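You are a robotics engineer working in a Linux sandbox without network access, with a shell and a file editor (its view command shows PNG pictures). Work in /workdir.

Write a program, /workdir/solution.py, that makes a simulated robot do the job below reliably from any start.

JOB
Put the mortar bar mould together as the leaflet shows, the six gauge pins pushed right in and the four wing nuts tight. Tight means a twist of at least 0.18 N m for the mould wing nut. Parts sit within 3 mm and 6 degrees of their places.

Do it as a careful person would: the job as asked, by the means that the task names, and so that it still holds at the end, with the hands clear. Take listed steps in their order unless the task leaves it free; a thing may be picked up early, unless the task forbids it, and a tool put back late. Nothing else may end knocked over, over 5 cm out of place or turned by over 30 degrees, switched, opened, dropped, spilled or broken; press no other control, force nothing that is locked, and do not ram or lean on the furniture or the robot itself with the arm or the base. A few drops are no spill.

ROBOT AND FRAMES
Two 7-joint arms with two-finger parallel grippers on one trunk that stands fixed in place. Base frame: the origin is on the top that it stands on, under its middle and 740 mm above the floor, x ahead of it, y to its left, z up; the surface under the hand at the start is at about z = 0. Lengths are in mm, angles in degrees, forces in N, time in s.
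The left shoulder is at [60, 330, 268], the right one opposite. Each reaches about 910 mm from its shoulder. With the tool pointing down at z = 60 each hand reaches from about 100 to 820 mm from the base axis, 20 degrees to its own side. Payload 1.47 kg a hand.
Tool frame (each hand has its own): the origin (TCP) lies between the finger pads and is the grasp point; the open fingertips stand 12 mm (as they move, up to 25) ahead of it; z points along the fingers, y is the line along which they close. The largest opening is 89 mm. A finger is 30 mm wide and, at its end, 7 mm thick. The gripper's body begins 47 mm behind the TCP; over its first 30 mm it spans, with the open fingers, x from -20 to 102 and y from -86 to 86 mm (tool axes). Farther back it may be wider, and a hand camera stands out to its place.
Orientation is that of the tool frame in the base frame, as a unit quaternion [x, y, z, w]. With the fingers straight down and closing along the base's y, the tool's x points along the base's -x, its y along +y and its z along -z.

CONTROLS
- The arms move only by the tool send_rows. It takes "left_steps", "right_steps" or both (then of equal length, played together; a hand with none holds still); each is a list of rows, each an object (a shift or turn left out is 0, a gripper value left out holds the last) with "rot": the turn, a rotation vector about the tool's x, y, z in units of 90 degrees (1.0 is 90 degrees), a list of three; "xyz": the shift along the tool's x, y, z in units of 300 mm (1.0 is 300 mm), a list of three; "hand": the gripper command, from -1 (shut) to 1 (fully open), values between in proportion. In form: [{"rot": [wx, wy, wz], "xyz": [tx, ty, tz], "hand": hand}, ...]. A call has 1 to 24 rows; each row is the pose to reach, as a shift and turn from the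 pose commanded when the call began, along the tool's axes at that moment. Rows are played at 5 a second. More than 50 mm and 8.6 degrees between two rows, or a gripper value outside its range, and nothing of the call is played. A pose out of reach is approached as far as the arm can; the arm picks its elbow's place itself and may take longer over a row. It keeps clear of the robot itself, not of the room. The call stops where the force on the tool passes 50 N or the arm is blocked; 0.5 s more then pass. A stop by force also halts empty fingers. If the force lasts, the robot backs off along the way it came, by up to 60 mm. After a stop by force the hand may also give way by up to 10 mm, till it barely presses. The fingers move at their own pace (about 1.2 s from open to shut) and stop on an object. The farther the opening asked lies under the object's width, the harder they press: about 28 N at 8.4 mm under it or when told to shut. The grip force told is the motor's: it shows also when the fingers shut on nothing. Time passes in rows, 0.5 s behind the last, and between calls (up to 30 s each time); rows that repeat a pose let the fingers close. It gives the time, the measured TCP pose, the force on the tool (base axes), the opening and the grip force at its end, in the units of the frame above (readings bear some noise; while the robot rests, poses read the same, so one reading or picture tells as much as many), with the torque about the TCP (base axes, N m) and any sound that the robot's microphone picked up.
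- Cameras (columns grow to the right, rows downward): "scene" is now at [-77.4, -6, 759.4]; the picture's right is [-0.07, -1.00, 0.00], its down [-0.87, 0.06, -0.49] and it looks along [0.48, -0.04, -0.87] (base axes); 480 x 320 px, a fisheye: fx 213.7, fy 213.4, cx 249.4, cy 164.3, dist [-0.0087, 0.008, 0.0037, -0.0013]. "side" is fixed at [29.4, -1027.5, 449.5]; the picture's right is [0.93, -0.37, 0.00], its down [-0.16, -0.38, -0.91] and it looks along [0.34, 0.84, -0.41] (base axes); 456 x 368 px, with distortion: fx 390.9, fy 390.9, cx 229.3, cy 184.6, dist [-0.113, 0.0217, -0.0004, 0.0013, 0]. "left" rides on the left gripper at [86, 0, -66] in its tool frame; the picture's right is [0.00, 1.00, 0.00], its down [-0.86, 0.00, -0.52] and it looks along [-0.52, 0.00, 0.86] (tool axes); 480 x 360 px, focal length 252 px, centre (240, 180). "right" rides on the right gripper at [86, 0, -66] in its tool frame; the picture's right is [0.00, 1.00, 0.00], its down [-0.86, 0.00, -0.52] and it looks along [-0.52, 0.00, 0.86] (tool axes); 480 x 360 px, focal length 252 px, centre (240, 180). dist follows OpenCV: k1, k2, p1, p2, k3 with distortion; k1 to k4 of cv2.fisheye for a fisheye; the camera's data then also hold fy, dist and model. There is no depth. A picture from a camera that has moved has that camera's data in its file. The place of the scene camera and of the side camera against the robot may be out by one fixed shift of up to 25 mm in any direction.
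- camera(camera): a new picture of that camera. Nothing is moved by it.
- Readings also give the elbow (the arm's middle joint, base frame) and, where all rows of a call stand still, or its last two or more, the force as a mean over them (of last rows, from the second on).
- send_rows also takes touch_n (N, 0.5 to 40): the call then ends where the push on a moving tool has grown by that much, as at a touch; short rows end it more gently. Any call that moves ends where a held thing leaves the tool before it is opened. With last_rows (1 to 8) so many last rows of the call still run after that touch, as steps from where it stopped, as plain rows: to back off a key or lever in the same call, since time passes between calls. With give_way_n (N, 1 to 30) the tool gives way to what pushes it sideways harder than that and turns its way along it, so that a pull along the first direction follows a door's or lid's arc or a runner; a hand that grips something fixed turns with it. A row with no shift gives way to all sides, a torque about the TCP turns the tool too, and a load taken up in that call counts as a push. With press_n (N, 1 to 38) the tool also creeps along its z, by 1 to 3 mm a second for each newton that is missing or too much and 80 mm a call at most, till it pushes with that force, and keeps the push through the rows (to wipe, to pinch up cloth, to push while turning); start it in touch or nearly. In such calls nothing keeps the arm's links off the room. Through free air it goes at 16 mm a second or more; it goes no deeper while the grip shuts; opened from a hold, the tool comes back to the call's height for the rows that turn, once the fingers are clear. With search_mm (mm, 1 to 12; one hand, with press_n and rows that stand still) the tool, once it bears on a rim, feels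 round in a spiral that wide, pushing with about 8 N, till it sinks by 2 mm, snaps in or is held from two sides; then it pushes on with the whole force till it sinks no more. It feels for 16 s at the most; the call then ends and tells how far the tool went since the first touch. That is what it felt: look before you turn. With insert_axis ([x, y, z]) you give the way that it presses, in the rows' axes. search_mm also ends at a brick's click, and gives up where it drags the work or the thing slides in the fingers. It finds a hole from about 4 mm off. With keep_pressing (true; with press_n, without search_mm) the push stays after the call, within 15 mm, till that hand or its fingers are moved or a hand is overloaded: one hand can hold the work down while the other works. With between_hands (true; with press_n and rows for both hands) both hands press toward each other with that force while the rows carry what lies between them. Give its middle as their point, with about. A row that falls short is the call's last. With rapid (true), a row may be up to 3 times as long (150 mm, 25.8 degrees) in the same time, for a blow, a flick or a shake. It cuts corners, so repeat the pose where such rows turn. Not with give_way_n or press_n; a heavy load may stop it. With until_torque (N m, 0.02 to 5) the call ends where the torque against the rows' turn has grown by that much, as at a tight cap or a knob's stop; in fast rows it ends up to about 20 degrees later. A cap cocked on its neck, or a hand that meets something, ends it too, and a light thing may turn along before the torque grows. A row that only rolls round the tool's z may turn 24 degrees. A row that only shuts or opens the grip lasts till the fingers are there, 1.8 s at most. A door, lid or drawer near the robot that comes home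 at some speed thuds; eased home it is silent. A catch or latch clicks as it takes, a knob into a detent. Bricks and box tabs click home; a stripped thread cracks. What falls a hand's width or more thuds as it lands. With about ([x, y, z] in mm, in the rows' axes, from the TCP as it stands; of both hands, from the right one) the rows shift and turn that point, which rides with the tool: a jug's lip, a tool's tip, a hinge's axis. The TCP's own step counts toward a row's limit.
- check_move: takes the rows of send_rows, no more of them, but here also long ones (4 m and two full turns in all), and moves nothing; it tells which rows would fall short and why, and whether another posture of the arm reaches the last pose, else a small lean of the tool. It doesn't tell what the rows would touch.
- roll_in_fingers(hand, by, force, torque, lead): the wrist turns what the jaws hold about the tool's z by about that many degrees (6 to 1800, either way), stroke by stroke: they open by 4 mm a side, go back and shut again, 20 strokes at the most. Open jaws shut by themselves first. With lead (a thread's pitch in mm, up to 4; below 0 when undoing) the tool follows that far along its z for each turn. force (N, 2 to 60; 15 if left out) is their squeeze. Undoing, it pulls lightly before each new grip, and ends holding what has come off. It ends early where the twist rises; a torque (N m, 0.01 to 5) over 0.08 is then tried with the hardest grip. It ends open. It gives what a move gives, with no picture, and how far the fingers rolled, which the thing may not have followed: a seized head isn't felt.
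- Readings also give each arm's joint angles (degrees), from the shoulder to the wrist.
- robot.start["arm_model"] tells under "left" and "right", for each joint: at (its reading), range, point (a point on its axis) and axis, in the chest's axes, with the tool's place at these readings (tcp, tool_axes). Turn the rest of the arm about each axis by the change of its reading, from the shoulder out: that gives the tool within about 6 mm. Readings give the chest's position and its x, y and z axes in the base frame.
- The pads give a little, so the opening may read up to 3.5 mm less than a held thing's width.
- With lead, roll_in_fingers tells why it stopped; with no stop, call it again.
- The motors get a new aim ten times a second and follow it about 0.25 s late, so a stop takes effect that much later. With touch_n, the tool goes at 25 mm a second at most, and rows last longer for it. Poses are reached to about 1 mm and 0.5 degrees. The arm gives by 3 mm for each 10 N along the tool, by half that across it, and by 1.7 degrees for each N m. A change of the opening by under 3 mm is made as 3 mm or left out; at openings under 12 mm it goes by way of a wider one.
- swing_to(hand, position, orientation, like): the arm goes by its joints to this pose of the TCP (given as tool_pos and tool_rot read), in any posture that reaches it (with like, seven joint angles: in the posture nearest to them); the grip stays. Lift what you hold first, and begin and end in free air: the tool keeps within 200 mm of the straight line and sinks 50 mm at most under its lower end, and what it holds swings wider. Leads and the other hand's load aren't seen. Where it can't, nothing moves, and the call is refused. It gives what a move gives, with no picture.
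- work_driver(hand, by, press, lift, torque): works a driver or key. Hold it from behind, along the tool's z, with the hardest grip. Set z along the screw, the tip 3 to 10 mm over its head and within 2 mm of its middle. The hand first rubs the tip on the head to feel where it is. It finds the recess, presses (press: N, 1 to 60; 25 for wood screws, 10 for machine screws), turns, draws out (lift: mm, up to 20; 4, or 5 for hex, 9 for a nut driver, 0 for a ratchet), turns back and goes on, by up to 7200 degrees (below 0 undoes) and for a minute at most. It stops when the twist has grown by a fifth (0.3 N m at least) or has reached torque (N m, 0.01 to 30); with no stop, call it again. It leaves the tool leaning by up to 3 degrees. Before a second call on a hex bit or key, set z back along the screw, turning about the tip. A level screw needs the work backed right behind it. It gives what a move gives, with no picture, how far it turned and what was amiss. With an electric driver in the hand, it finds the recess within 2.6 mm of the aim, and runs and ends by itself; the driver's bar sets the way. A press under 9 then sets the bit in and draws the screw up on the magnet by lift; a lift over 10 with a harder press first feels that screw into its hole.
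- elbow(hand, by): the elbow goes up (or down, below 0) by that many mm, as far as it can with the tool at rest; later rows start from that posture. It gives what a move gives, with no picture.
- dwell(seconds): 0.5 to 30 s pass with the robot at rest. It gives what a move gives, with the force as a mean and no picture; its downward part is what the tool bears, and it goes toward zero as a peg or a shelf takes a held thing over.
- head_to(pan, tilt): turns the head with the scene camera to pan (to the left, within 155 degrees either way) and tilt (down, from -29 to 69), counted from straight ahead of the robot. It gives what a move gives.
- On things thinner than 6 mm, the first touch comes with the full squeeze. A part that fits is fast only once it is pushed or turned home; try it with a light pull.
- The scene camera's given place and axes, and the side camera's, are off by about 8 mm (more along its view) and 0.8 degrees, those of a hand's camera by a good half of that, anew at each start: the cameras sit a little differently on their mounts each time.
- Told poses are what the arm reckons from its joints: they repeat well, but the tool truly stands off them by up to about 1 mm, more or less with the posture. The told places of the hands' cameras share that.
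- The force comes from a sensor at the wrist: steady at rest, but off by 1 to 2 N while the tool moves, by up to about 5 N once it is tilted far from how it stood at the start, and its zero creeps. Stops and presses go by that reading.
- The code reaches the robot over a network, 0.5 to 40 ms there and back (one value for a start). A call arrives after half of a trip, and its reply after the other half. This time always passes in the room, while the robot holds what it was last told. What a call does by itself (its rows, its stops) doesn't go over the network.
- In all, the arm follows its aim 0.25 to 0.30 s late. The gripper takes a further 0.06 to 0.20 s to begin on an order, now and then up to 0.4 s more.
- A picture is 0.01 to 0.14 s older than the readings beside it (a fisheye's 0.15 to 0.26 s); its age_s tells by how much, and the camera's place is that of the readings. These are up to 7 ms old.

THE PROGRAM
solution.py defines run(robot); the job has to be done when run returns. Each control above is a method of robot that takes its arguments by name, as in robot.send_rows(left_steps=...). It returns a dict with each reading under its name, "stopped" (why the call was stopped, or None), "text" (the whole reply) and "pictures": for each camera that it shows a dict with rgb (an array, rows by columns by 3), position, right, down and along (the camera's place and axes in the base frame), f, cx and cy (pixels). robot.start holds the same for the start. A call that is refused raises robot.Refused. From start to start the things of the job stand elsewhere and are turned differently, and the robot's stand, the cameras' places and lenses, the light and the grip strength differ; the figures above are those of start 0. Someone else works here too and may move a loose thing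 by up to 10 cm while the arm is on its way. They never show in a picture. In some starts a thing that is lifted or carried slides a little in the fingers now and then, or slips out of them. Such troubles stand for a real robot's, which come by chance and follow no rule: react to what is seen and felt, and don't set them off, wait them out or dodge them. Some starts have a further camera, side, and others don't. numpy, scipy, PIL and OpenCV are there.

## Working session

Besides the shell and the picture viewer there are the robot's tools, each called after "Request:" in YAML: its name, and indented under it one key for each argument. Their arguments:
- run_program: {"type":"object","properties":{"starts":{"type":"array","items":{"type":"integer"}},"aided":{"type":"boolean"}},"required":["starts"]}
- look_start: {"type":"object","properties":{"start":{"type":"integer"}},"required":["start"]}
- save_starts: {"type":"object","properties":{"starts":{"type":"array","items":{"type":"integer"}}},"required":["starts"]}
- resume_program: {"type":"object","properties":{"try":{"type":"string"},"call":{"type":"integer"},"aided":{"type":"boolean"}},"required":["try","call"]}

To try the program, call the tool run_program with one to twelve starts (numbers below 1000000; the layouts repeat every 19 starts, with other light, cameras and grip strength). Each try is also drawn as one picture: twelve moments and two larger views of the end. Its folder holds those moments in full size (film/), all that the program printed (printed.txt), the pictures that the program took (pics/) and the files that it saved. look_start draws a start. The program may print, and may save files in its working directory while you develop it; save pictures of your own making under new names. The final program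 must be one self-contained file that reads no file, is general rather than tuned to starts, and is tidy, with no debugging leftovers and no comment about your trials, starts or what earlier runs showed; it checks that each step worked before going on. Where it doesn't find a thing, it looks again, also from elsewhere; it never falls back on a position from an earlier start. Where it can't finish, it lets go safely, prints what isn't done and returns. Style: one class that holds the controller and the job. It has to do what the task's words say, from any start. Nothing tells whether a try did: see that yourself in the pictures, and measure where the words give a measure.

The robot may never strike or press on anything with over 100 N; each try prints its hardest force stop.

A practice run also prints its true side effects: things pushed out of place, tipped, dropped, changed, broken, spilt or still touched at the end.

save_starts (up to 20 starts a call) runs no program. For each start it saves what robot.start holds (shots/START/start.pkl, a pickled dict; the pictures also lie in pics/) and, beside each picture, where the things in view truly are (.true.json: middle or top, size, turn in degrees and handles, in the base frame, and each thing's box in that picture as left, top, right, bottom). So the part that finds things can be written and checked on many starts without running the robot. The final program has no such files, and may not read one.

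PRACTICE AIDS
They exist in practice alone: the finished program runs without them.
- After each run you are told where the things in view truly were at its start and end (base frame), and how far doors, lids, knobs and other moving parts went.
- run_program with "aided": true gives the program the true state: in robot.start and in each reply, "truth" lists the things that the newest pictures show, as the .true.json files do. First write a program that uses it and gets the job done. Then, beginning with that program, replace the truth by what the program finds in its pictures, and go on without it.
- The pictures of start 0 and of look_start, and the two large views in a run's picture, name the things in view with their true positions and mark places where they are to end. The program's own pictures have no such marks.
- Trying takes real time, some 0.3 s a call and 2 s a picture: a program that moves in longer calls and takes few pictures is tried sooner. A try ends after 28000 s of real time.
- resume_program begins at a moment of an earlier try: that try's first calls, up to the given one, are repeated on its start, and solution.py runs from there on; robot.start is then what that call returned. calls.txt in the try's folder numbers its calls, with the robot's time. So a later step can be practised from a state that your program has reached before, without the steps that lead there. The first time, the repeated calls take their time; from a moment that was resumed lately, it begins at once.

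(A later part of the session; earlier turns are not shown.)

```bash
cd /workdir/dev; cat i_plan.py i_work.py
```

```text
    # ------------------------------------------------------------ choosing what to take, and how

    def seat(self, kind, i):
        """Where a part belongs, going by the base and the end plates as they were last seen."""
        if kind == 'wall':
            return self.base @ wall_place(self.plates, i)
        if kind == 'pin':
            return self.base @ self.plates[i // 3] @ inv(PLACES['plate'][i // 3]) @ PLACES[kind][i]
        return self.base @ PLACES[kind][i]

    def rate_holds(self, hand, holds, chains, solids):
        """stations() for a list of chains for each hold; both results are indexed by hold and chain."""
        chains = np.array(chains)
        costs, joints = np.zeros(chains.shape[:2]), np.zeros(chains.shape[:2] + (7,))
        for opening in {option.opening for option in holds}:
            same = np.array([option.opening == opening for option in holds])
            cost, start = self.stations(hand, np.concatenate(chains[same]), hand_spheres(opening), solids)
            costs[same], joints[same] = cost.reshape(same.sum(), -1), start.reshape(same.sum(), -1, 7)
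        return costs, joints

    def takes(self, hand, holds, poses, solids):
        """What it costs to pick up or set down a part at these poses."""
        chains = [[descent(pose @ inv(option.grip)) for pose in poses] for option in holds]
        return self.rate_holds(hand, holds, chains, solids)

    def vacant(self, kind):
        return sorted(set(range(COUNT[kind])) - self.fitted[kind])

    def puts(self, hand, kind, holds, places=None):
        """The free seats as (place, spin), and what it costs to bring a part to them."""
        seats, costs, joints = [], [], []
        for i in places or self.vacant(kind):
            chains = [[approach(kind, self.seat(kind, i) @ turn(z=spin), option.grip) for spin in SPINS[kind]]
                      for option in holds]
            solids = grown(self.mould((kind, i)), 2.5 * (kind == 'nut')) + self.clutter()
            cost, start = self.rate_holds(hand, holds, chains, solids)
            seats += [(i, spin) for spin in SPINS[kind]]
            costs.append(np.where([[option.final] for option in holds], cost, np.inf))
            joints.append(start)
        return seats, np.hstack(costs), np.hstack(joints)

    def onward(self, hand, kind, name):
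        """For each way to hold a part that rests in the named stance, what its further way to a seat costs."""
        if name == 'lying nut':
            return np.array([8 if option.final else np.inf for option in HOLDS[name]])
        return self.puts(hand, kind, HOLDS[name])[1].min(axis=1)

    def plan(self, kind):
        """The cheapest pick of a loose part; one that can go straight to a seat comes before any other."""
        picks, onward = [], {}
        for hand, part in itertools.product(HANDS, [part for part in self.loose if part.kind == kind]):
            if part.odd or (part.misses > 3 and kind not in HALF):
                continue
            holds = HOLDS[stance(part)]
            costs, joints = self.takes(hand, holds, [part.pose], self.mould() + self.clutter(part))
            if np.isfinite(costs).any() and (hand, stance(part)) not in onward:
                onward[hand, stance(part)] = self.onward(hand, kind, stance(part))
            for k in np.flatnonzero(np.isfinite(costs[:, 0])):
                cost = costs[k, 0] + holds[k].cost + self.effort(hand, joints[k, 0]) + 2 * (1 - part.trust)
                cost += min(onward[hand, stance(part)][k], 20) + 3 * part.misses + self.dice.uniform(0, part.misses)
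                tool = part.pose @ inv(holds[k].grip)
                cost += 3 * sum(gap(tool, tried) < 12 and swing_angle(tool, tried) < 8 for tried in self.vain)
                picks.append(Bag(hand=hand, part=part, hold=holds[k], joints=joints[k, 0], cost=cost, slide=None))
        if not picks and kind in HALF:
            picks = [drag for drag in (self.plan_drag(part) for part in self.loose if part.kind == kind) if drag]
        return min(picks, key=lambda pick: pick.cost, default=None)

    def free_spots(self, radius):
        """Spots on the bench with that much room round them, the handiest first."""
        spots = plane_grid((120, 560), (-480, 481), 40.0).reshape(-1, 3)
        inside = carry(inv(self.leaflet), spots)[:, :2]
        spots = spots[np.all((inside > BENCH[0] + radius + 40) & (inside < BENCH[2] - radius - 40), axis=1)]
        solids = self.room() + self.mould() + self.clutter()
        space = clearance(spots[:, None] + 8 * UP, np.zeros(1), solids) - radius
        spots, space = spots[space > 5], space[space > 5]
        return spots[np.argsort(np.linalg.norm(spots - (300, 0, 0), axis=1) - 3 * np.minimum(space, 50))]

    def plan_relay(self, name, lean):
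        """A free spot to let the load go, leaning so from the named stance; from there a hand can take it on."""
        load, holds, solids = self.load, HOLDS[name], self.mould() + self.clutter()
        leaning = Bag(grip=load.grip @ inv(lean), opening=load.opening)
        onward = {hand: self.onward(hand, load.kind, name) + [option.cost for option in holds] for hand in HANDS}
        leads = []
        for spot in self.free_spots(45)[:40]:
            poses = [flat(spot[0], spot[1], yaw) @ RESTS[name] for yaw in range(0, 360, 20)]
            costs, joints = (a[0] for a in self.takes(self.hand, [leaning], poses, solids))
            body = load_spheres(load.kind, np.eye(4))
            costs[clearance(carry_all(np.array(poses), body[:, :3]), body[:, 3], solids + self.room()) < 20] = np.inf
            if np.isfinite(costs).any():
                costs += np.min([(self.takes(hand, holds, poses, solids)[0] + onward[hand][:, None]).min(axis=0)
                                 for hand in HANDS], axis=0).clip(max=20)
                best = costs.argmin()
                leads.append(Bag(pose=poses[best], lean=lean, joints=joints[best], cost=costs[best]))
            if sum(lead.cost < 20 for lead in leads) >= 4:
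                break
        return min(leads, key=lambda lead: lead.cost, default=None)

    def plan_drag(self, part):
        """A way to slide a bar from a spot where its middle can't be reached to one where it can."""
        solids, body = self.mould() + self.clutter(part), load_spheres(part.kind, np.eye(4))
        holds = drag_holds(part.kind)
        grabs = [Bag(hand=hand, hold=option, cost=cost + option.cost) for hand in HANDS for option, cost
                 in zip(holds, self.takes(hand, holds, [part.pose], solids)[0][:, 0]) if np.isfinite(cost)]
        ends = []
        for x, y, yaw in self.dice.normal(size=(900 * bool(grabs), 3)) * (50, 50, 20):
            end = part.pose @ flat(x, y, yaw)
            swept = np.array([blend(part.pose, end, share) for share in np.linspace(0.1, 1, 10)])
            space = clearance(carry_all(swept, body[:, :3]), body[:, 3], solids + self.room())
            if space.min() > 4 and space[-1] > 12 and self.on_bench(Bag(kind=part.kind, pose=end), 110):
                ends.append(end)
            if len(ends) == 80:
                break
        if not ends:
            return None
        onward = np.min([self.takes(hand, HOLDS[part.kind], ends, solids)[0].min(axis=0) for hand in HANDS], axis=0)
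        onward += [gap(end, part.pose) / 60 + swing_angle(end, part.pose) / 30 for end in ends]
        drags = []
        for grab in sorted(grabs, key=lambda grab: grab.cost)[:8]:
            tool = inv(grab.hold.grip)
            chains = [descent(part.pose @ tool) + [blend(part.pose, end, 0.5) @ tool] + descent(end @ tool)[::-1]
                      for end in ends]
            costs, joints = self.stations(grab.hand, chains, hand_spheres(grab.hold.opening), solids)
            n = (costs + onward).argmin()
            drags.append(Bag(hand=grab.hand, part=part, hold=grab.hold, joints=joints[n],
                             slide=inv(part.pose) @ ends[n], cost=costs[n] + onward[n] + grab.hold.cost))
        return min((drag for drag in drags if np.isfinite(drag.cost)), key=lambda drag: drag.cost, default=None)

    def choose(self, holds, chains, solids):
        """The best of some holds, each with its chain of tool poses, if any is possible; much is left to chance."""
        picks = []
        for hand in HANDS if holds else ():
            costs, joints = (a[:, 0] for a in self.rate_holds(hand, holds, np.array(chains)[:, None], solids))
            costs += self.effort(hand, joints) + [option.cost for option in holds] + self.dice.uniform(0, 3, len(holds))
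            k = costs.argmin()
            picks.append(Bag(hand=hand, hold=holds[k], joints=joints[k], cost=costs[k], way=None))
        return min((pick for pick in picks if np.isfinite(pick.cost)), key=lambda pick: pick.cost, default=None)

    def plan_pinch(self, blob, solids):
        """A way to pinch a heap where it lies, and nothing else with it."""
        holds = []
        for option in [random_pinch(blob, self.dice, heading(self.base)) for _ in range(600)]:
            spheres = np.vstack([hand_spheres(width) for width in np.linspace(10, option.opening, 3)])
            if clearance(carry(inv(option.grip), spheres[:, :3]), spheres[:, 3], solids) > 0:
                holds.append(option)
        holds = sorted(holds, key=lambda option: option.cost)[:200]
        return self.choose(holds, [reach_in(inv(option.grip)) for option in holds], solids)

    def plan_stroke(self, blob, solids):
        """A way to rake or push a heap to where it has more room."""
        ways = np.vstack([ngon(30, 8), ngon(55, 8)]) @ self.base[:3, :2].T
        space = clearance(blob.spot + np.linspace(0, ways, 12)[:, :, None], np.zeros(1),
                          solids[bool(blob.floor):] + self.room())
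        merit = np.minimum(space[-1], 60) - np.linalg.norm(ways, axis=1) / 5 + self.dice.uniform(0, 12, len(ways))
        if np.all(np.abs(carry(inv(self.base), blob.spot)[:2]) < 80):
            merit -= 0.4 * np.abs(carry(inv(self.base), blob.spot + ways)[:, 0])
        for k in np.argsort(-merit):
            way, stays = ways[k], self.on_bench(Bag(kind='nut', pose=frame(blob.spot + ways[k])), 20)
            if not stays or space[:, k].min() < min(space[0, k], 16) - 1:
                continue
            holds = [random_poke(blob, self.dice, heading(self.base), way, n % 3 == 0) for n in range(450)]
            chains = [reach_in(tool) + [shift(*share * way) @ tool for share in (0.25, 0.5, 0.75)]
                      + reach_in(shift(*way) @ tool)[::-1] for tool in (inv(option.grip) for option in holds)]
            stroke = self.choose(holds, chains, solids)
            if stroke:
                stroke.way, stroke.cost = way, stroke.cost + self.dice.uniform(-1, 7)
                return stroke
        return None

    def plan_retrieval(self, blob):
        solids = self.mould() + self.clutter()
        picks = [pick for pick in (self.plan_pinch(blob, solids), self.plan_stroke(blob, solids)) if pick]
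        if not picks:
            raise RuntimeError('the fallen part cannot be got at')
        return min(picks, key=lambda pick: pick.cost)

    def plan_turning(self, i):
        """The hand, and the stretch of its wrist's turn over a stud, that are the least awkward."""
        plans, solids = [], self.mould(('nut', i)) + self.clutter()
        tools = [self.seat('nut', i) @ turn(z=yaw) @ TURNING for yaw in range(0, 360, 15)]
        chains = [[HOVER @ tool] + [tool @ turn(z=roll) for roll in np.linspace(-20, 205, 10)] for tool in tools]
        for hand in HANDS:
            costs, joints = self.stations(hand, chains, hand_spheres(NUT_CLEAR), solids)
            costs += self.effort(hand, joints)
            k = costs.argmin()
            plans.append(Bag(hand=hand, yaw=15 * k, joints=joints[k], cost=costs[k]))
        return min(plans, key=lambda plan: plan.cost)

    def foresee(self, base, chore, i):
        """What it will cost to fill a seat, or to turn the nut there, with the base at a pose; 20 if it is cramped."""
        later, kinds = copy.copy(self), list(COUNT)
        later.base, later.loose, later.margin = base, [], 6.0
        ready = kinds if chore == 'turn' else kinds[:kinds.index(chore) + 1]
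        later.fitted = {kind: set(range(COUNT[kind] * (kind in ready))) for kind in kinds}
        if chore == 'turn':
            return min(later.plan_turning(i).cost, 20)
        holds = [option for option in HOLDS[chore] if option.final]
        return min([later.puts(hand, chore, holds, [i])[1].min() for hand in HANDS] + [20])

    def free_pulls(self):
        """Pulls on a stud that leave the base close to where it stood at first, and that push nothing."""
        rim = np.vstack([np.linspace(a, b, 20) for a, b in loop(lift(rect(-104, 104, -108, 108), 8))])
        pulls = []
        for i, way in itertools.product(self.vacant('nut'), np.vstack([ngon(20, 6), ngon(39, 12), ngon(58, 12, 15)])):
            end = self.base @ trailing(STUDS[i], way)
            swept = carry_all(np.array([blend(self.base, end, share) for share in np.linspace(0, 1, 6)]), rim)
            if gap(end, self.home) > 40 or swing_angle(end, self.home) > 20:
                continue
            spaces = [clearance(swept, np.zeros(len(rim)), [solid]) for solid in self.room() + self.clutter()]
            if all(space.min() > min(space[0], 6) - 0.5 for space in spaces):
                crowding = sum(max(min(space[0], 35) - space[-1], 0) for space in spaces)
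                pulls.append(Bag(stud=i, way=self.base[:3, :2] @ way, end=end, crowding=crowding))
        return pulls

    def plan_pull(self):
        """A pull that gets the base away from what would keep the hands from one of its seats, if one is needed."""
        chores = [(kind, i) for kind in COUNT for i in self.vacant(kind)] + [('turn', i) for i in range(len(STUDS))]
        cramped = [chore for chore in chores if self.foresee(self.base, *chore) == 20]

        def best(pulls, among):
            for pull in pulls:
                costs = np.array([self.foresee(pull.end, *chore) for chore in among])
                pull.cramped = np.sum(costs == 20)
                pull.cost = costs.sum() + gap(self.base, pull.end) / 40 + pull.crowding / 12
            return sorted((pull for pull in pulls if pull.cramped < len(cramped)), key=lambda pull: pull.cost)

        for pull in best(best(self.free_pulls(), cramped)[:8], chores) if cramped else []:
            # The stud would slide along the pads, so they have to face the way that the base goes.
            across = np.degrees(np.arctan2(*(inv(self.base) @ pull.end)[1::-1, 3])) + 90
            stud = shift(z=0 if self.fitted['plate'] else -10) @ PLACES['nut'][pull.stud]
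            tools = [stud @ turn(z=across + yaw) @ PULLING for yaw in (0, 180, -15, 15, 165, 195)]
            chains = [descent(self.base @ tool) + descent(shift(*pull.way) @ self.base @ tool)[::-1] for tool in tools]
            for pull.hand in (self.hand, HANDS[self.hand == 'left']):
                solids = self.mould(('nut', pull.stud)) + self.clutter()
                costs, joints = self.stations(pull.hand, chains, hand_spheres(30), solids)
                if costs.min() < 3:
                    pull.tool, pull.joints = tools[costs.argmin()], joints[costs.argmin()]
                    return pull
        return None

    # ------------------------------------------------------------ picking up and setting down

    def move(self, goal, **options):
        stopped = self.glide(goal, **options)
        if stopped:
            raise RuntimeError(f'a move was cut short: {stopped}')

    def locate(self, part):
        """Look for a part where it was seen last; forget it if it is no longer there."""
        view, solids = self.look(), self.mould() + self.clutter(part)
        self.mask_bench(view)
        part.misses += 1
        seen = fit_flat(view, part.kind, part.pose, solids, (4, 4, 4, 0.3), (7, 5, 3, 2, 1.5))
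        if part.kind in HALF and bar_merit(view, part.kind, seen.pose, solids, 0) > 0.45:
            part.pose = seen.pose
            return part
        self.loose = [other for other in self.loose if other is not part]
        self.take_stock(view, part.spot)
        other = next((other for other in self.loose if np.linalg.norm(other.spot - part.spot) < 12), None)
        if part.kind not in HALF and seen.score > max(0.65, other.score + 0.1 if other else 0):
            part.pose = seen.pose
            self.loose = [rest for rest in self.loose if rest is not other] + [part]
            return part
        if other is not None and stance(other) == stance(part):
            twins = [other.pose] + [other.pose @ turn(z=180)] * (part.kind in ('wall', 'nut'))
            other.pose, other.misses = min(twins, key=lambda pose: swing_angle(pose, part.pose)), part.misses
            if swing_angle(other.pose, part.pose) < 20:
                return other
        self.leads.append(part.spot)
        raise RuntimeError(f'the {part.kind} is not where it was')

    def level_wings(self, pose, option):
        """Press a lying nut level by the roots of its wings, since slanted ones twist out from between the pads."""
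        goal = pose @ inv(option.grip)
        edge = carry(goal, (-15 * np.sign(option.pitch), 0, fingertip(17)))
        press = shift(*(carry(pose, (0, 0, 6.5)) - edge)) @ goal
        self.jaws(17)
        self.move(shift(z=14) @ press, step=8)
        self.glide(press, step=2, touch_n=6)
        self.move(shift(z=10) @ press, step=2)
        self.jaws(option.opening)
        self.move(shift(z=15) @ goal, step=8)

    def grasp(self, pick):
        """Go to a part, look closely and shut the fingers on it."""
        option = pick.hold
        self.vain.append(pick.part.pose @ inv(option.grip))
        self.use(pick.hand)
        self.jaws(option.opening + 20)
        self.travel(pick.joints, HOVER @ pick.part.pose @ inv(option.grip))
        part = self.locate(pick.part)
        solids = self.mould() + self.clutter(part)
        if not np.isfinite(self.takes(self.hand, [option], [part.pose], grown(solids, -2))[0][0, 0]):
            raise RuntimeError(f'something is in the way of the {part.kind}')
        self.jaws(option.opening)
        self.move(shift(z=40) @ part.pose @ inv(option.grip), step=20, rest=1)
        view = self.look()
        self.mask_bench(view)
        guesses = [] if part.kind in HALF else find_brass(view, solids, part.spot)
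        guesses = [guess.pose for guess in guesses + [part] if guess.kind == part.kind
                   and gap(guess.pose, part.pose) < 8 and swing_angle(guess.pose, part.pose) < 20]
        seen = max((fit_flat(view, part.kind, pose, solids, (3, 3, 4, 0.3), (6, 4, 3, 2, 1.5)) for pose in guesses),
                   key=lambda found: found.score)
        if part.kind == 'plate' and groove_side(view, seen.pose) < 0:
            part.pose = seen.pose @ turn(z=180)
            raise RuntimeError('the plate stands the other way round')
        if seen.score < 0.4:
            raise RuntimeError(f'the {part.kind} is not clear to see')
        part.pose = seen.pose
        goal = part.pose @ inv(option.grip)
        self.move(shift(z=32) @ goal, step=10)
        if stance(part) == 'lying nut' and option.final:
            self.level_wings(part.pose, option)
        self.move(goal, step=5, touch_n=6)
        width = self.jaws(0) if part.kind in HALF else self.squeeze(option.width - 3.2, option.width - 11)
        if abs(width - option.width) > 2.5 or not self.is_holding():
            self.jaws(option.opening)
            raise RuntimeError(f'the {part.kind} was not caught')
        self.vain.pop()
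        return part

    def note_load(self, part, option):
        self.loose = [other for other in self.loose if other is not part]
        self.loads[self.hand] = Bag(**vars(option), meant=option, kind=part.kind, stance=stance(part),
                                    misses=part.misses, tries=0, astray=False)
        self.load.grip = self.load.taken = inv(self.tool()) @ part.pose

    def pick_up(self, pick):
        self.note_load(self.grasp(pick), pick.hold)
        self.move(HOVER @ self.aim, step=15)
        self.sight_load(self.look(), fresh=True)

    def drag(self, pick):
        part = self.grasp(pick)
        part.pose = part.pose @ pick.slide
        part.spot = middle(part.kind, part.pose)
        self.glide(part.pose @ inv(pick.hold.grip), step=5, touch_n=15)
        self.jaws(pick.hold.opening)
        self.move(HOVER @ self.aim)

    def retrieve(self, part):
        """Get a small part that can't be taken in the usual ways out into the open."""
        self.loose, self.vain = [other for other in self.loose if other is not part], []
        blobs = find_blobs(self.look_down(part.spot), part.spot)
        blob = min(blobs, key=lambda blob: np.linalg.norm((blob.spot - part.spot)[:2]), default=None)
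        if blob is None or np.linalg.norm((blob.spot - part.spot)[:2]) > 45:
            self.barren.append(part.spot)
            raise RuntimeError(f'the {part.kind} is not where it was')
        self.loose = [other for other in self.loose if other.kind in HALF
                      or np.linalg.norm((blob.points - other.spot)[:, :2], axis=1).min() > 12]
        self.lose(frame(blob.spot))
        pick = self.plan_retrieval(blob)
        above, near, *_, goal = reach_in(inv(pick.hold.grip))
        self.use(pick.hand)
        self.jaws(pick.hold.opening)
        self.travel(pick.joints, above)
        self.move(near, step=10, touch_n=8)
        touched = self.glide(goal @ shift(z=7 * (pick.way is not None and pick.hold.raking)), step=2, touch_n=4)
        if pick.way is None:
            self.pinch(heap(part.kind, blob), pick.hold)
        else:
            self.move(shift(z=-1.5 * bool(touched)) @ self.aim, rest=1)
            self.glide(shift(*pick.way) @ self.aim, step=2.5, touch_n=12)
            self.leads[-1] = blob.spot + pick.way / 2
            for pose in reach_in(self.aim)[1::-1]:
                self.move(pose, step=10, touch_n=10)

    def pinch(self, part, option):
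        """Shut the fingers little by little on whatever is between them, and draw it out."""
        if self.squeeze(option.opening - 5) < 2:
            raise RuntimeError(f'the {part.kind} was not caught')
        part.misses = 0
        self.note_load(part, option)
        self.load.astray = True
        for pose in reach_in(self.aim)[1::-1]:
            self.move(pose, step=5, touch_n=10)

    def haul(self, way):
        """Draw what the fingers hold along the bench, without bearing down on it."""
        goal, free = self.tool()[:3, 3] + way, self.reading('ft_force')
        for _ in range(45):
            left, force = (goal - self.tool()[:3, 3]) * (1, 1, 0), self.reading('ft_force') - free
            if np.linalg.norm(left) < 2 or np.linalg.norm(force) > 40:
                break
            self.move(shift(*2.5 * unit(left) + np.clip(0.2 * (force[2] + 3), -2, 2) * UP) @ self.aim, rest=1)
        self.move(self.tool(), step=3)

    def make_room(self, kind):
        """Before the parts of a kind go on, pull the base a little aside if it stands too cramped."""
        pull = self.plan_pull() if self.pulls < 6 else None
        if pull is None:
            self.roomy.add(kind)
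            return
        self.pulls += 1
        self.use(pull.hand)
        self.jaws(30)
        self.travel(pull.joints, HOVER @ self.base @ pull.tool)
        self.sight_mould(self.look())
        self.move(shift(z=30) @ self.base @ pull.tool, step=15)
        self.move(self.base @ pull.tool, step=5, touch_n=6)
        self.jaws(0)
        self.base, self.base_lost = pull.end, True
        self.haul(pull.way)
        self.jaws(30)
        self.move(HOVER @ self.aim, step=15)

    def let_go(self):
        load, self.loads[self.hand] = self.load, None
        self.jaws(load.opening)

    def set_aside(self):
        """Set the load down on a free spot, to take it anew; a lying nut is tipped till it drops onto its hub."""
        load = self.load
        ways = [('nut', lean) for lean in NUT_TIPPED if load.stance == 'lying nut' and load.final and not load.astray]
        if load.stance == 'odd' and load.kind == 'pin':
            # It may stand on its head, and then has to fall over.
            ways.append(('pin', inv(load.grip) @ shift(z=-8) @ turn(y=40 if load.pitch <= 0 else -40) @ load.grip))
        ways.append((load.stance if load.stance in HOLDS else load.kind, np.eye(4)))
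        spot = next(filter(None, itertools.starmap(self.plan_relay, ways)), None)
        if spot is None:
            raise RuntimeError(f'no free spot for the {load.kind}')
        if spot.cost >= 20:
            self.roomy.discard(load.kind)
        release = spot.pose @ spot.lean
        self.travel(spot.joints, HOVER @ release @ inv(load.grip))
        self.sight_load(self.look())
        self.move(shift(z=45 if load.astray else 12) @ release @ inv(load.grip), step=15)
        self.glide(shift(z=-0.3) @ release @ inv(load.grip), step=1 + load.astray, touch_n=4)
        self.let_go()
        self.loose.append(Bag(kind=load.kind, pose=spot.pose, spot=middle(load.kind, spot.pose), trust=0.8,
                              score=0.0, odd=False, misses=max(load.misses - 1, 0)))
        self.move(HOVER @ self.aim)
```

```bash
cd /workdir/dev; cat i_xfit.py i_yjob.py i_see.py
```

```text
    # ------------------------------------------------------------ fitting the parts

    def place_of_load(self, seat):
        return inv(seat) @ self.tool() @ self.load.grip

    def line_up(self, pose, back):
        """Bring the load to a pose by way of a point just before it, where the arm's sag is taken out."""
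        goal = pose @ inv(self.load.grip)
        self.move(shift(*back) @ goal, step=12)
        self.aims[self.hand] = self.tool()
        self.move(goal, step=5, rest=2)

    def wiggle(self, way, depth, radius, **options):
        """Go depth along the z of a frame while weaving across it, so that a part slips off any rim."""
        rows = np.arange(1, 25)
        weave = radius * np.sin(2 * np.pi * rows[:, None] / (8, 6, 12)) * (1, 1, 0.35)
        return self.play([way @ flat(*sway, depth * row / 24) @ inv(way) @ self.aim
                          for row, sway in zip(rows, weave)], **options)

    def wrench(self):
        return np.concatenate([self.reading('ft_force'), self.reading('wrist_torque')])

    def ease(self, free):
        """Shift and turn away from what pushes the load sideways; free is the wrench with nothing touched."""
        x, y, _, _, _, twist = self.wrench() - free
        spot = self.aim[:3, 3]
        step = np.clip((0.25 * x, 0.25 * y, 3 * twist), (-1, -1, -0.5), (1, 1, 0.5))
        self.move(shift(*spot) @ flat(*step) @ shift(*-spot) @ self.aim)

    def deliver(self):
        """Bring the load to the handiest free seat, or else to a spot from where it can go there."""
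        load = self.load
        seats, costs, joints = self.puts(self.hand, load.kind, [load])
        if not np.isfinite(costs.min()) and gap(load.grip, load.meant.grip) < 4:
            seats, costs, joints = self.puts(self.hand, load.kind, [load.meant])
        costs = costs[0] + self.effort(self.hand, joints[0])
        load.tries += 1
        if load.astray or load.stance == 'lying nut' or load.tries > 3 or not np.isfinite(costs.min()):
            self.set_aside()
            return False
        i, spin = seats[costs.argmin()]
        above = approach(load.kind, self.seat(load.kind, i) @ turn(z=spin), load.grip)[0]
        self.travel(joints[0, costs.argmin()], above)
        view = self.look()
        self.sight_load(view)
        self.sight_mould(view)
        self.sight_studs(view)
        if i in self.fitted[load.kind]:
            return False
        if load.astray:
            raise RuntimeError(f'the {load.kind} has slid in the fingers')
        put_in = {'pin': self.insert_pin, 'nut': self.start_nut}.get(load.kind, self.lower_bar)
        try:
            put_in(self.seat(load.kind, i) @ turn(z=spin))
        finally:
            # Even a part that slips on its way in mostly lands in its seat; the next look there tells.
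            if self.load is None:
                self.fitted[load.kind].add(i)
        return True

    def level_bar(self, seat):
        """If the bar has swivelled in the fingers, raise its low end; tells the height of the other above the seat."""
        aim, load, grip = self.aim, self.load, self.load.grip
        self.sight_load(self.look())
        self.aims[self.hand] = aim
        if abs(self.place_of_load(seat)[0, 3]) > 4.5:
            load.grip = grip
        place = self.place_of_load(seat)
        tilt = rotvec(place)[1]
        end = carry(place, (-np.sign(tilt) * HALF[load.kind][0] * 0.92, 0, 0))
        if abs(tilt) > 1:
            self.move(seat @ shift(*end) @ turn(y=-tilt) @ shift(*-end) @ inv(seat) @ self.aim, step=1.2)
        return end[2]

    def sink_bar(self, seat, free, entry):
        """Work a bar down stage by stage; tells whether it came to rest on the base."""
        low_stops = 0
        for _ in range(14):
            height = self.place_of_load(seat)[2, 3]
            stopped = self.wiggle(seat @ DOWN, min(height + 4, 4 if height > entry - 6 else 11), 1.1, touch_n=9)
            height = self.level_bar(seat)
            low_stops += bool(stopped and height < 5)
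            if stopped and height < 2 or low_stops == 2:
                return True
            if height > entry - 2.5:
                return False
            if stopped:
                self.move(shift(z=2.5) @ self.aim, step=1, rest=2)
            self.ease(free)
        return False

    def lower_bar(self, seat):
        load = self.load
        entry = STUD_TOP - BASE_TOP if load.kind == 'plate' else BAR_HEIGHT
        self.line_up(shift(z=entry + 1.5) @ seat, 5 * UP)
        free = self.wrench()
        self.wiggle(seat @ DOWN, 4.5, 1.3 + 0.3 * load.tries)
        if not self.sink_bar(seat, free, entry):
            for _ in range(int((entry + 14 - self.place_of_load(seat)[2, 3]) / 11)):
                self.wiggle(seat @ DOWN, -11, 0.8)
            raise RuntimeError(f'the {load.kind} did not go in')
        if load.kind == 'plate':
            self.move(shift(*-seat[:3, 1] * (1.8 + self.place_of_load(seat)[1, 3])) @ self.aim, step=1, rest=1)
        self.let_go()
        self.move(HOVER @ self.aim, step=20)

    def feel_in(self, way, start, depth):
        """From start, work a small load by depth along the z of way into its seat; tells whether it went in."""
        for x, y in ((0, 0), (1.2, 0), (-1.2, 0), (0, 1.2), (0, -1.2)):
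            self.line_up(way @ shift(x, y) @ inv(way) @ start, -4 * way[:3, 2])
            self.wiggle(way, 4.5, 1.5, touch_n=8)
            for attempt in range(5):
                gone = (self.tool() @ self.load.grip - start)[:3, 3] @ way[:3, 2]
                if gone > depth - (1.5 if attempt < 2 else 3.5):
                    return True
                if attempt == 4 or (attempt and gone < 4.5):
                    break
                self.wiggle(way, depth + 1 - gone, 0.8, touch_n=6)
            self.wiggle(way, -gone - 2, 0.5)
        return False

    def insert_pin(self, seat):
        self.move(approach('pin', seat, self.load.grip)[1], step=15)
        if not self.feel_in(seat @ turn(y=90), seat @ shift(x=-25.5), 24.5):
            self.load.astray = True
            raise RuntimeError('the pin did not go in')
        grip = self.load.grip
        self.let_go()
        self.push_pin(seat, grip)

    def push_pin(self, seat, grip):
        """Push a pin home with the edge of the shut fingers, turned as they would be to hold it at grip."""
        edge = carry(inv(grip), [(x, 0, fingertip(0) - z) for x in (-15.1, 15.1) for z in range(25)])
        home = seat @ shift(x=-16 - edge[np.abs(edge[:, 2]) < 6.5, 0].max()) @ inv(grip)
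        self.move(shift(*-10 * seat[:3, 0]) @ home, step=10)
        self.jaws(0)
        self.glide(shift(*4 * seat[:3, 0]) @ home, step=1, touch_n=7)
        if (home - self.tool())[:3, 3] @ seat[:3, 0] > 2:
            self.wiggle(seat @ turn(y=90), 12, 0.8, touch_n=10)
        self.move(shift(*-10 * seat[:3, 0]) @ home, step=10)
        self.move(shift(z=80) @ self.aim)

    def start_nut(self, seat):
        place = inv(self.base) @ seat
        self.move(shift(z=36) @ seat @ inv(self.load.grip), step=15, rest=1)
        self.sight_mould(self.look(), needed=False)
        seat = self.base @ place
        if not self.feel_in(seat @ DOWN, shift(z=STUD_TOP - MOULD_TOP + 1.5) @ seat, 8.5):
            self.load.astray = True
            raise RuntimeError('the nut did not go onto its stud')
        self.let_go()
        self.move(HOVER @ self.aim, step=20)

    # ------------------------------------------------------------ tightening

    def roll(self, start, was, to, step=22.0, **options):
        """Turn the tool about its axis, between angles counted from start; tells the angle that it got to."""
        count = int(abs(to - was) / step) + 1
        sink = np.linspace(0, max(to - was, 0) / 150, count + 1)
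        stopped = self.play([start @ turn(z=angle) @ shift(z=depth)
                             for angle, depth in zip(np.linspace(was, to, count + 1), sink)][step < 8:], **options)
        if stopped and 'torque' not in stopped:
            raise RuntimeError(f'the turn was cut short: {stopped}')
        return (heading(inv(start) @ self.tool()) + 60) % 360 - 60 if stopped else to

    def twist(self):
        return self.reading('wrist_torque')[2]

    def screw_down(self, start, angle):
        """Half turns with the hub between the pads till the nut bears, then small steps till it is tight."""
        bearing, unloaded = False, []
        for _ in range(22):
            unloaded.append(self.twist())
            if abs(self.jaws(0) - 12) > 2.5:
                raise RuntimeError('the nut was not caught')
            if not bearing and angle < 180:
                angle = self.roll(start, angle, 180, until_torque=0.15)
                bearing = angle != 180
            for _ in range(int(min(205 - angle, 70) / 5) if bearing else 0):
                angle = self.roll(start, angle, angle + 5, step=1.3)
                if self.twist() - np.mean(unloaded) > TIGHT:
                    self.jaws(NUT_CLEAR)
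                    return
            bearing = self.twist() - np.mean(unloaded) > 0.12
            self.jaws(NUT_CLEAR)
            if angle > 160:
                angle = self.roll(start, angle, angle - 180)
        raise RuntimeError('the nut does not get tight')

    def feel_wings(self):
        """How high the nut that was just turned stands, by a touch on its wings."""
        above = shift(z=30) @ self.aim
        self.move(above, step=10)
        self.jaws(0)
        self.glide(shift(z=-19) @ above, step=1.5, touch_n=3)
        height = self.tool()[2, 3] - fingertip(0)
        self.move(shift(z=50) @ above)
        return height

    def tighten(self, i):
        plan = self.plan_turning(i)
        if not np.isfinite(plan.cost):
            raise RuntimeError('no room to turn the nut')
        self.use(plan.hand)
        self.jaws(NUT_CLEAR)
        self.travel(plan.joints, HOVER @ self.seat('nut', i) @ turn(z=plan.yaw) @ TURNING)
        for angle in (0, 90, 180):
            if angle:
                self.roll(self.aim, 0, 90)
            view = self.look()
            self.sight_mould(view)
            nut = self.sight_nut(view, i)
            if nut is not None:
                break
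        else:
            self.strike_off('nut', i)
        start = self.seat('nut', i) @ turn(z=plan.yaw) @ TURNING
        angle = self.roll(HOVER @ start, angle, (heading(start) - heading(nut) + 15) % 180 - 15)
        self.move(shift(z=25) @ start @ turn(z=angle), step=25)
        self.move(start @ turn(z=angle), step=5, touch_n=6)
        self.screw_down(start, angle)
        if abs(self.feel_wings() - MOULD_TOP - BOXES['nut'][5]) > 3:
            raise RuntimeError('the nut is not down on the plate')
        self.tight.add(i)
        if len(self.tight) == COUNT['nut']:
            self.inspected.clear()
        return True

    # ------------------------------------------------------------ the job

    def recover(self):
        """After a mishap, get the hand straight up into free air."""
        for _ in range(3):
            spheres = self.bulk(self.reading('width'), self.load)
            rise = TRAVEL_FLOOR + 15 - (carry(self.tool(), spheres[:, :3])[:, 2] - spheres[:, 3]).min()
            if self.load is None and rise > 0:
                self.jaws(min(self.reading('width') + 12, WIDE))
            if rise <= 0 or not self.glide(shift(z=rise + 1) @ self.aim, step=5, touch_n=20):
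                return
            if self.load:
                self.lose(self.tool())
                self.let_go()

    def persist(self, step, *arguments, tries=4):
        """Repeat a step till it tells that it is done, getting clear and looking again after each mishap."""
        upset = False
        for _ in range(tries):
            try:
                if upset:
                    self.recover()
                if self.base_lost:
                    self.find_mould()
                upset = False
                if step(*arguments) is not False:
                    return
            except (RuntimeError, ValueError, LookupError, cv2.error, self.robot.Refused) as mishap:
                self.note(mishap)
                upset = True
        raise RuntimeError(f'{step.__name__} did not succeed')

    @staticmethod
    def note(mishap):
        print('Trying again:', mishap)

    def ready_hand(self, hand):
        self.use(hand)
        self.calibrate()

    def hunt(self, kind):
        """Look all over for a part; a small one may also lie so close to another that the two look like one."""
        self.loose, self.hunts = [part for part in self.loose if part.kind != kind], self.hunts + 1
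        if self.hunts > 12:
            raise RuntimeError(f'a {kind} is nowhere to be seen')
        self.search(lambda: any(part.kind == kind for part in self.loose))
        self.spills = self.spills or [self.base[:3, 3]]
        small = [part for part in self.loose if part.kind not in HALF]
        if small and kind == 'pin' and all(part.kind != kind for part in small):
            self.retrieve(min(small, key=lambda part: np.linalg.norm(part.spot - self.spills[0])))

    def fit_next(self, kind):
        """One go at bringing another part of a kind to its seat."""
        if self.load is None:
            if self.leads:
                self.search(lambda: all(self.missing(other) <= 0 for other in COUNT), limit=4)
            pick = self.plan(kind)
            awkward = [part for part in self.loose if part.kind == kind and kind not in HALF]
            if pick is None and awkward:
                self.retrieve(awkward[self.dice.integers(len(awkward))])
                return False
            if pick is None:
                self.hunt(kind)
                return False
            if pick.slide is not None:
                self.drag(pick)
                return False
            self.pick_up(pick)
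        return self.deliver()

    def press_home(self, i):
        holds = [option for option in HOLDS['pin'] if option.final]
        chains = [[approach('pin', self.seat('pin', i), option.grip)] for option in holds]
        rated = {hand: self.rate_holds(hand, holds, chains, self.mould(('pin', i)) + self.clutter()) for hand in HANDS}
        hand = min(HANDS, key=lambda hand: rated[hand][0].min())
        k = rated[hand][0].argmin()
        if not np.isfinite(rated[hand][0][k, 0]):
            raise RuntimeError('no room to push the pin')
        self.use(hand)
        self.jaws(0)
        self.travel(rated[hand][1][k, 0], chains[k][0][0])
        self.sight_mould(self.look())
        for pose in approach('pin', self.seat('pin', i), holds[k].grip)[1:3]:
            self.move(pose, step=10, touch_n=8)
        self.push_pin(self.seat('pin', i), holds[k].grip)

    def inspect_pins(self, side):
        """Look at the pins of one end plate, from more places if one seems amiss, and push in one that stands out."""
        plate, outs = self.base @ PLACES['plate'][side], {i: [] for i in range(3 * side, 3 * side + 3)}
        for aside in (0, -55, 55):
            view = self.look_at(carry(plate, (aside, -6, 20)), (200, 250), (12, 28), lambda pose: abs(
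                carry(inv(plate), (pose @ CAMERA_MOUNT)[:3, 3])[1] + 30) / 20 + 2 * abs(pose[:3, 0] @ plate[:3, 0]))
            self.sight_mould(view)
            outs = {i: seen + [self.sight_pin(view, i)] for i, seen in outs.items()}
            outs = {i: seen for i, seen in outs.items() if sum(out < 1.5 for out in seen) <= sum(np.isfinite(seen)) / 2}
            if not outs:
                self.inspected.add(side)
                return True
        i = min(outs)
        if not np.isfinite(outs[i]).any():
            self.strike_off('pin', i)
        self.press_home(i)
        return False

    def next_step(self):
        """The first thing on the leaflet that is still to do."""
        for kind in COUNT:
            if self.load and self.load.kind != kind and len(self.fitted[kind]) < COUNT[kind]:
                return self.set_aside,
            if kind not in self.roomy:
                return self.make_room, kind
            if len(self.fitted[kind]) < COUNT[kind]:
                return self.fit_next, kind
            if kind == 'pin' and len(self.inspected) < 2:
                return self.inspect_pins, min({0, 1} - self.inspected)
        slack = [i for i in (0, 3, 1, 2) if i not in self.tight]
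        return (self.tighten, slack[0]) if slack else None

    def advance(self):
        step, *arguments = self.next_step()
        return step(*arguments)

    def withdraw(self):
        """Set down what is still held, and raise the hand."""
        for step in (self.recover, self.set_aside, self.park):
            try:
                if self.load or step != self.set_aside:
                    self.persist(step, tries=3)
            except RuntimeError as mishap:
                print(mishap)

    def survey(self):
        self.persist(self.get_bearings)
        for hand in HANDS[::-1]:
            self.persist(self.ready_hand, hand)
        self.persist(self.read_leaflet)
        self.persist(self.search, lambda: all(self.missing(kind) <= 0 for kind in COUNT))

    def work(self):
        try:
            self.survey()
            for _ in range(60):
                if self.next_step() is None:
                    break
                self.persist(self.advance, tries=40)
        except RuntimeError as mishap:
            print('Giving up:', mishap)
        self.withdraw()
        undone = [f'{COUNT[kind] - len(places)} x {kind} not fitted' for kind, places in self.fitted.items()
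                  if len(places) < COUNT[kind]]
        undone += ['pins not checked'] * (len(self.inspected) < 2)
        undone += [f'{4 - len(self.tight)} x nut not tight'] * (len(self.tight) < 4)
        print('Not done: ' + ', '.join(undone) if undone else 'The mould is assembled and its nuts are tight.')

    # ------------------------------------------------------------ seeing the mould and the load

    def fit_mould(self, view, pose, reaches=(6, 4, 3, 2, 1.5)):
        """Fit the base near a pose, with its walls, and its end plates with their play on the studs."""
        level = shift(z=-pose[2, 3]) @ pose
        start = inv(view.camera) @ level
        things = [(SHAPES[part.kind], inv(view.camera) @ part.pose) for part in self.loose]
        things += [(SHAPES['pin'], start @ PLACES['pin'][i]) for i in self.fitted['pin']]
        others = [planes for thing in things for planes in placed_solids(*thing)]
        others += [prism_solid(ngon(19, 8), 0, 28, start @ PLACES['nut'][i]) for i in self.fitted['nut']]

        def plates(x):
            return [place @ flat(*x[4 + 3 * i:7 + 3 * i]) for i, place in enumerate(PLACES['plate'])]

        def layout(x):
            base = start @ flat(*x[:4])
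            bodies = [(SHAPES['base'], base)] + [(SHAPES['plate'], base @ plates(x)[i]) for i in self.fitted['plate']]
            bodies += [(WALL_TOP, base @ wall_place(plates(x), i)) for i in self.fitted['wall']]
            solids = [placed_solids(*body) for body in bodies]
            return [(view, *body, others + sum(solids[1:k] + solids[k + 1:], []), False)
                    for k, body in enumerate(bodies)]

        result = fit(layout, (4, 4, 2, 0.4) + (0.3, 0.3, 0.15) * 2, reaches)
        result.base, result.plates = level @ flat(*result.x[:4]), plates(result.x)
        return result

    def sight_mould(self, view, needed=True):
        """Bring the mould's place up to date; the job goes back to planning if it has been moved."""
        result = self.fit_mould(view, self.base)
        if result.score > 0.56:
            self.base, self.plates = result.base, result.plates
        elif needed:
            self.base_lost = True
            raise RuntimeError('the base is not where it was')

    def guess_mould(self, view):
        """The likeliest places of the mould within a hand's width or so of where it was."""
        bodies = [(SHAPES['base'], np.eye(4))] + [(SHAPES['plate'], PLACES['plate'][i]) for i in self.fitted['plate']]
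        body = joined(bodies + [(WALL_TOP, PLACES['wall'][i]) for i in self.fitted['wall']])
        slides, leads = plane_grid((-120, 121), (-120, 121), 5.0).reshape(-1, 3), []
        for yaw in range(-30, 31, 3):
            pose = self.base @ turn(z=yaw)
            edges = seen_edges(view, body, inv(view.camera) @ pose, own=True)
            poses = np.repeat(pose[None], len(slides), axis=0)
            poses[:, :3, 3] += slides
            merit = edge_scores(view, edges.points[::3], edges.tangents[::3], inv(view.camera) @ poses, 2.5)[0].mean(1)
            leads.append((merit.max(), poses[merit.argmax()]))
        return [pose for _, pose in sorted(leads, key=lambda lead: -lead[0])[:4]]

    def find_mould(self):
        """Look for the base all round the place where it was."""
        view = self.look_at(self.base[:3, 3], (340, 400), (12, 28), lambda pose: self.dice.uniform(0, 2))
        found = max((self.fit_mould(view, pose) for pose in [self.base] + self.guess_mould(view)),
                    key=lambda result: result.evidence)
        # An edge is easily taken for the next one beside it.
        slips = [(0, 0), (12, 0), (-12, 0), (0, 10), (0, -10), (0, 50), (0, -50)]
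        found = max((self.fit_mould(view, found.base @ shift(*slip)) for slip in slips),
                    key=lambda result: result.evidence)
        if found.score < 0.6:
            raise RuntimeError('the base is not to be seen')
        self.base, self.plates, self.base_lost = found.base, found.plates, False
        self.take_stock(view)

    def sight_nut(self, view, i):
        """The pose of the nut on a stud, if it shows there."""
        fits = [fit_flat(view, 'nut', self.seat('nut', i) @ flat(0, 0, yaw, height), (), (0.6, 0.6, 8, 2), (3, 2, 1.5))
                for yaw in range(0, 180, 15) for height in (0.5, THREAD_START - 0.5)]
        best = max(fits, key=lambda found: found.score)
        return best.pose if best.score > 0.45 and shows_brass(view, 'nut', best.pose) else None

    def sight_studs(self, view):
        """A nut that falls above a stud may land on it."""
        if self.spills and not self.vacant('pin'):
            self.fitted['nut'] |= {i for i in self.vacant('nut') if self.sight_nut(view, i) is not None}

    def sight_pin(self, view, i):
        """How far a pin stands out from its seat; endlessly far if it doesn't show there."""
        seat, plate = self.seat('pin', i), self.base @ self.plates[i // 3]
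        blockers = placed_solids(SHAPES['plate'], inv(view.camera) @ plate)
        fits = []
        for out, roll in itertools.product((0, 4, 8, 12), (0, 30)):
            pose = seat @ shift(x=-out) @ turn(x=roll)
            found = fit(lambda x: [(view, SHAPES['pin'], inv(view.camera) @ pose @ nudge(x), blockers, False)],
                        (3, 0.5, 0.3, 10, 2, 2), (3, 2, 1.5))
            fits.append(Bag(score=found.score - 0.004 * out, out=out - found.x[0], pose=pose @ nudge(found.x)))
        best = max(fits, key=lambda found: found.score)
        return best.out if best.score > 0.4 and shows_brass(view, 'pin', best.pose) else np.inf

    def strike_off(self, kind, i):
        self.fitted[kind].discard(i)
        if kind == 'nut':
            self.tight.discard(i)
        self.lose(self.seat(kind, i))
        raise RuntimeError(f'a {kind} is missing from the mould')

    def screens(self, view):
        """What may hide parts of the load from the camera: the fingers and the end plates."""
        solids = [box_solid(box, view.tool) for box in finger_boxes(view.width)]
        solids += [box_solid((-100, 100, -6, 2, 0, 38), self.base @ self.plates[i]) for i in self.fitted['plate']]
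        return [planes @ view.camera for planes in solids]

    def fit_load(self, view, grip, spread, lean=np.eye(4)):
        """Fit the load between the fingers; it can slide on the pads and swivel about them."""
        mount, body = inv(view.camera) @ view.tool, CLOSE_SHAPES[self.load.kind]
        screens, pivot = self.screens(view), shift(self.load.pad[0], 0, self.load.pad[1])

        def moved(x):
            return pivot @ nudge(x[:6]) @ inv(pivot) @ grip

        result = fit(lambda x: [(view, body, mount @ moved(x) @ lean @ turn(z=sum(x[6:])), screens, True)],
                     spread, (7, 5, 3, 2, 1.5))
        result.grip = moved(result.x)
        return result

    def guess_load(self, view):
        """The likeliest grips among many that have slid and swivelled."""
        load, mount = self.load, inv(view.camera) @ view.tool
        body, pivot = CLOSE_SHAPES[load.kind], shift(load.pad[0], 0, load.pad[1])
        screens = self.screens(view)
        slides = plane_grid((-14, 14.1), (-10, 14.1), 1.0).reshape(-1, 3)[:, [0, 2, 1]]
        leads = []
        for pitch in np.arange(-15, 15.1, 1.0):
            grip = pivot @ turn(y=pitch) @ inv(pivot) @ load.grip
            edges = seen_edges(view, body, mount @ grip, screens, True)
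            grips = np.repeat(grip[None], len(slides), axis=0)
            grips[:, :3, 3] += slides
            evidence, _ = edge_scores(view, edges.points[::2], edges.tangents[::2], mount @ grips, 1.5)
            merit = evidence.sum(axis=1) / np.sqrt(evidence.shape[1] + 10)
            leads.append((merit.max(), grips[merit.argmax()]))
        return [grip for _, grip in sorted(leads, key=lambda lead: -lead[0])[:5]]

    def sight_load(self, view, fresh=False):
        """Find how the load sits between the fingers, and note if it had better be taken anew."""
        load, play = self.load, np.array(PLAY[self.load.kind])
        leans, spread = (NUT_ROLLS, np.append(play, 3)) if load.stance == 'lying nut' else ([np.eye(4)], play)
        seen = max((self.fit_load(view, load.grip, spread, lean) for lean in leans), key=lambda result: result.score)
        if load.kind not in HALF:
            # One camera can't tell which way a small part has slid, only that it has.
            load.astray |= bool(seen.score < 0.45 or abs(seen.x[0]) > 1.3 or abs(seen.x[4]) > 4)
            load.grip = load.grip if load.astray else seen.grip
            return seen
        kept = self.fit_load(view, load.grip, play * ((1, 1, 1, 1, 0.2, 1) if fresh else (0.02, 1, 0.02, 1, 0.02, 1)))
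        if load.final and max(kept.score, seen.score) < 0.7:
            others = [self.fit_load(view, grip, play) for grip in self.guess_load(view)]
            seen = max(others + [seen], key=lambda result: result.evidence)
        best = seen if seen.evidence > kept.evidence + 0.06 * kept.count else kept
        if best.score > 0.45 and (fresh or best is seen):
            load.grip = best.grip
        load.astray |= bool(best.score < 0.45 or swing_angle(load.grip, load.taken) > 9)
        return best
```

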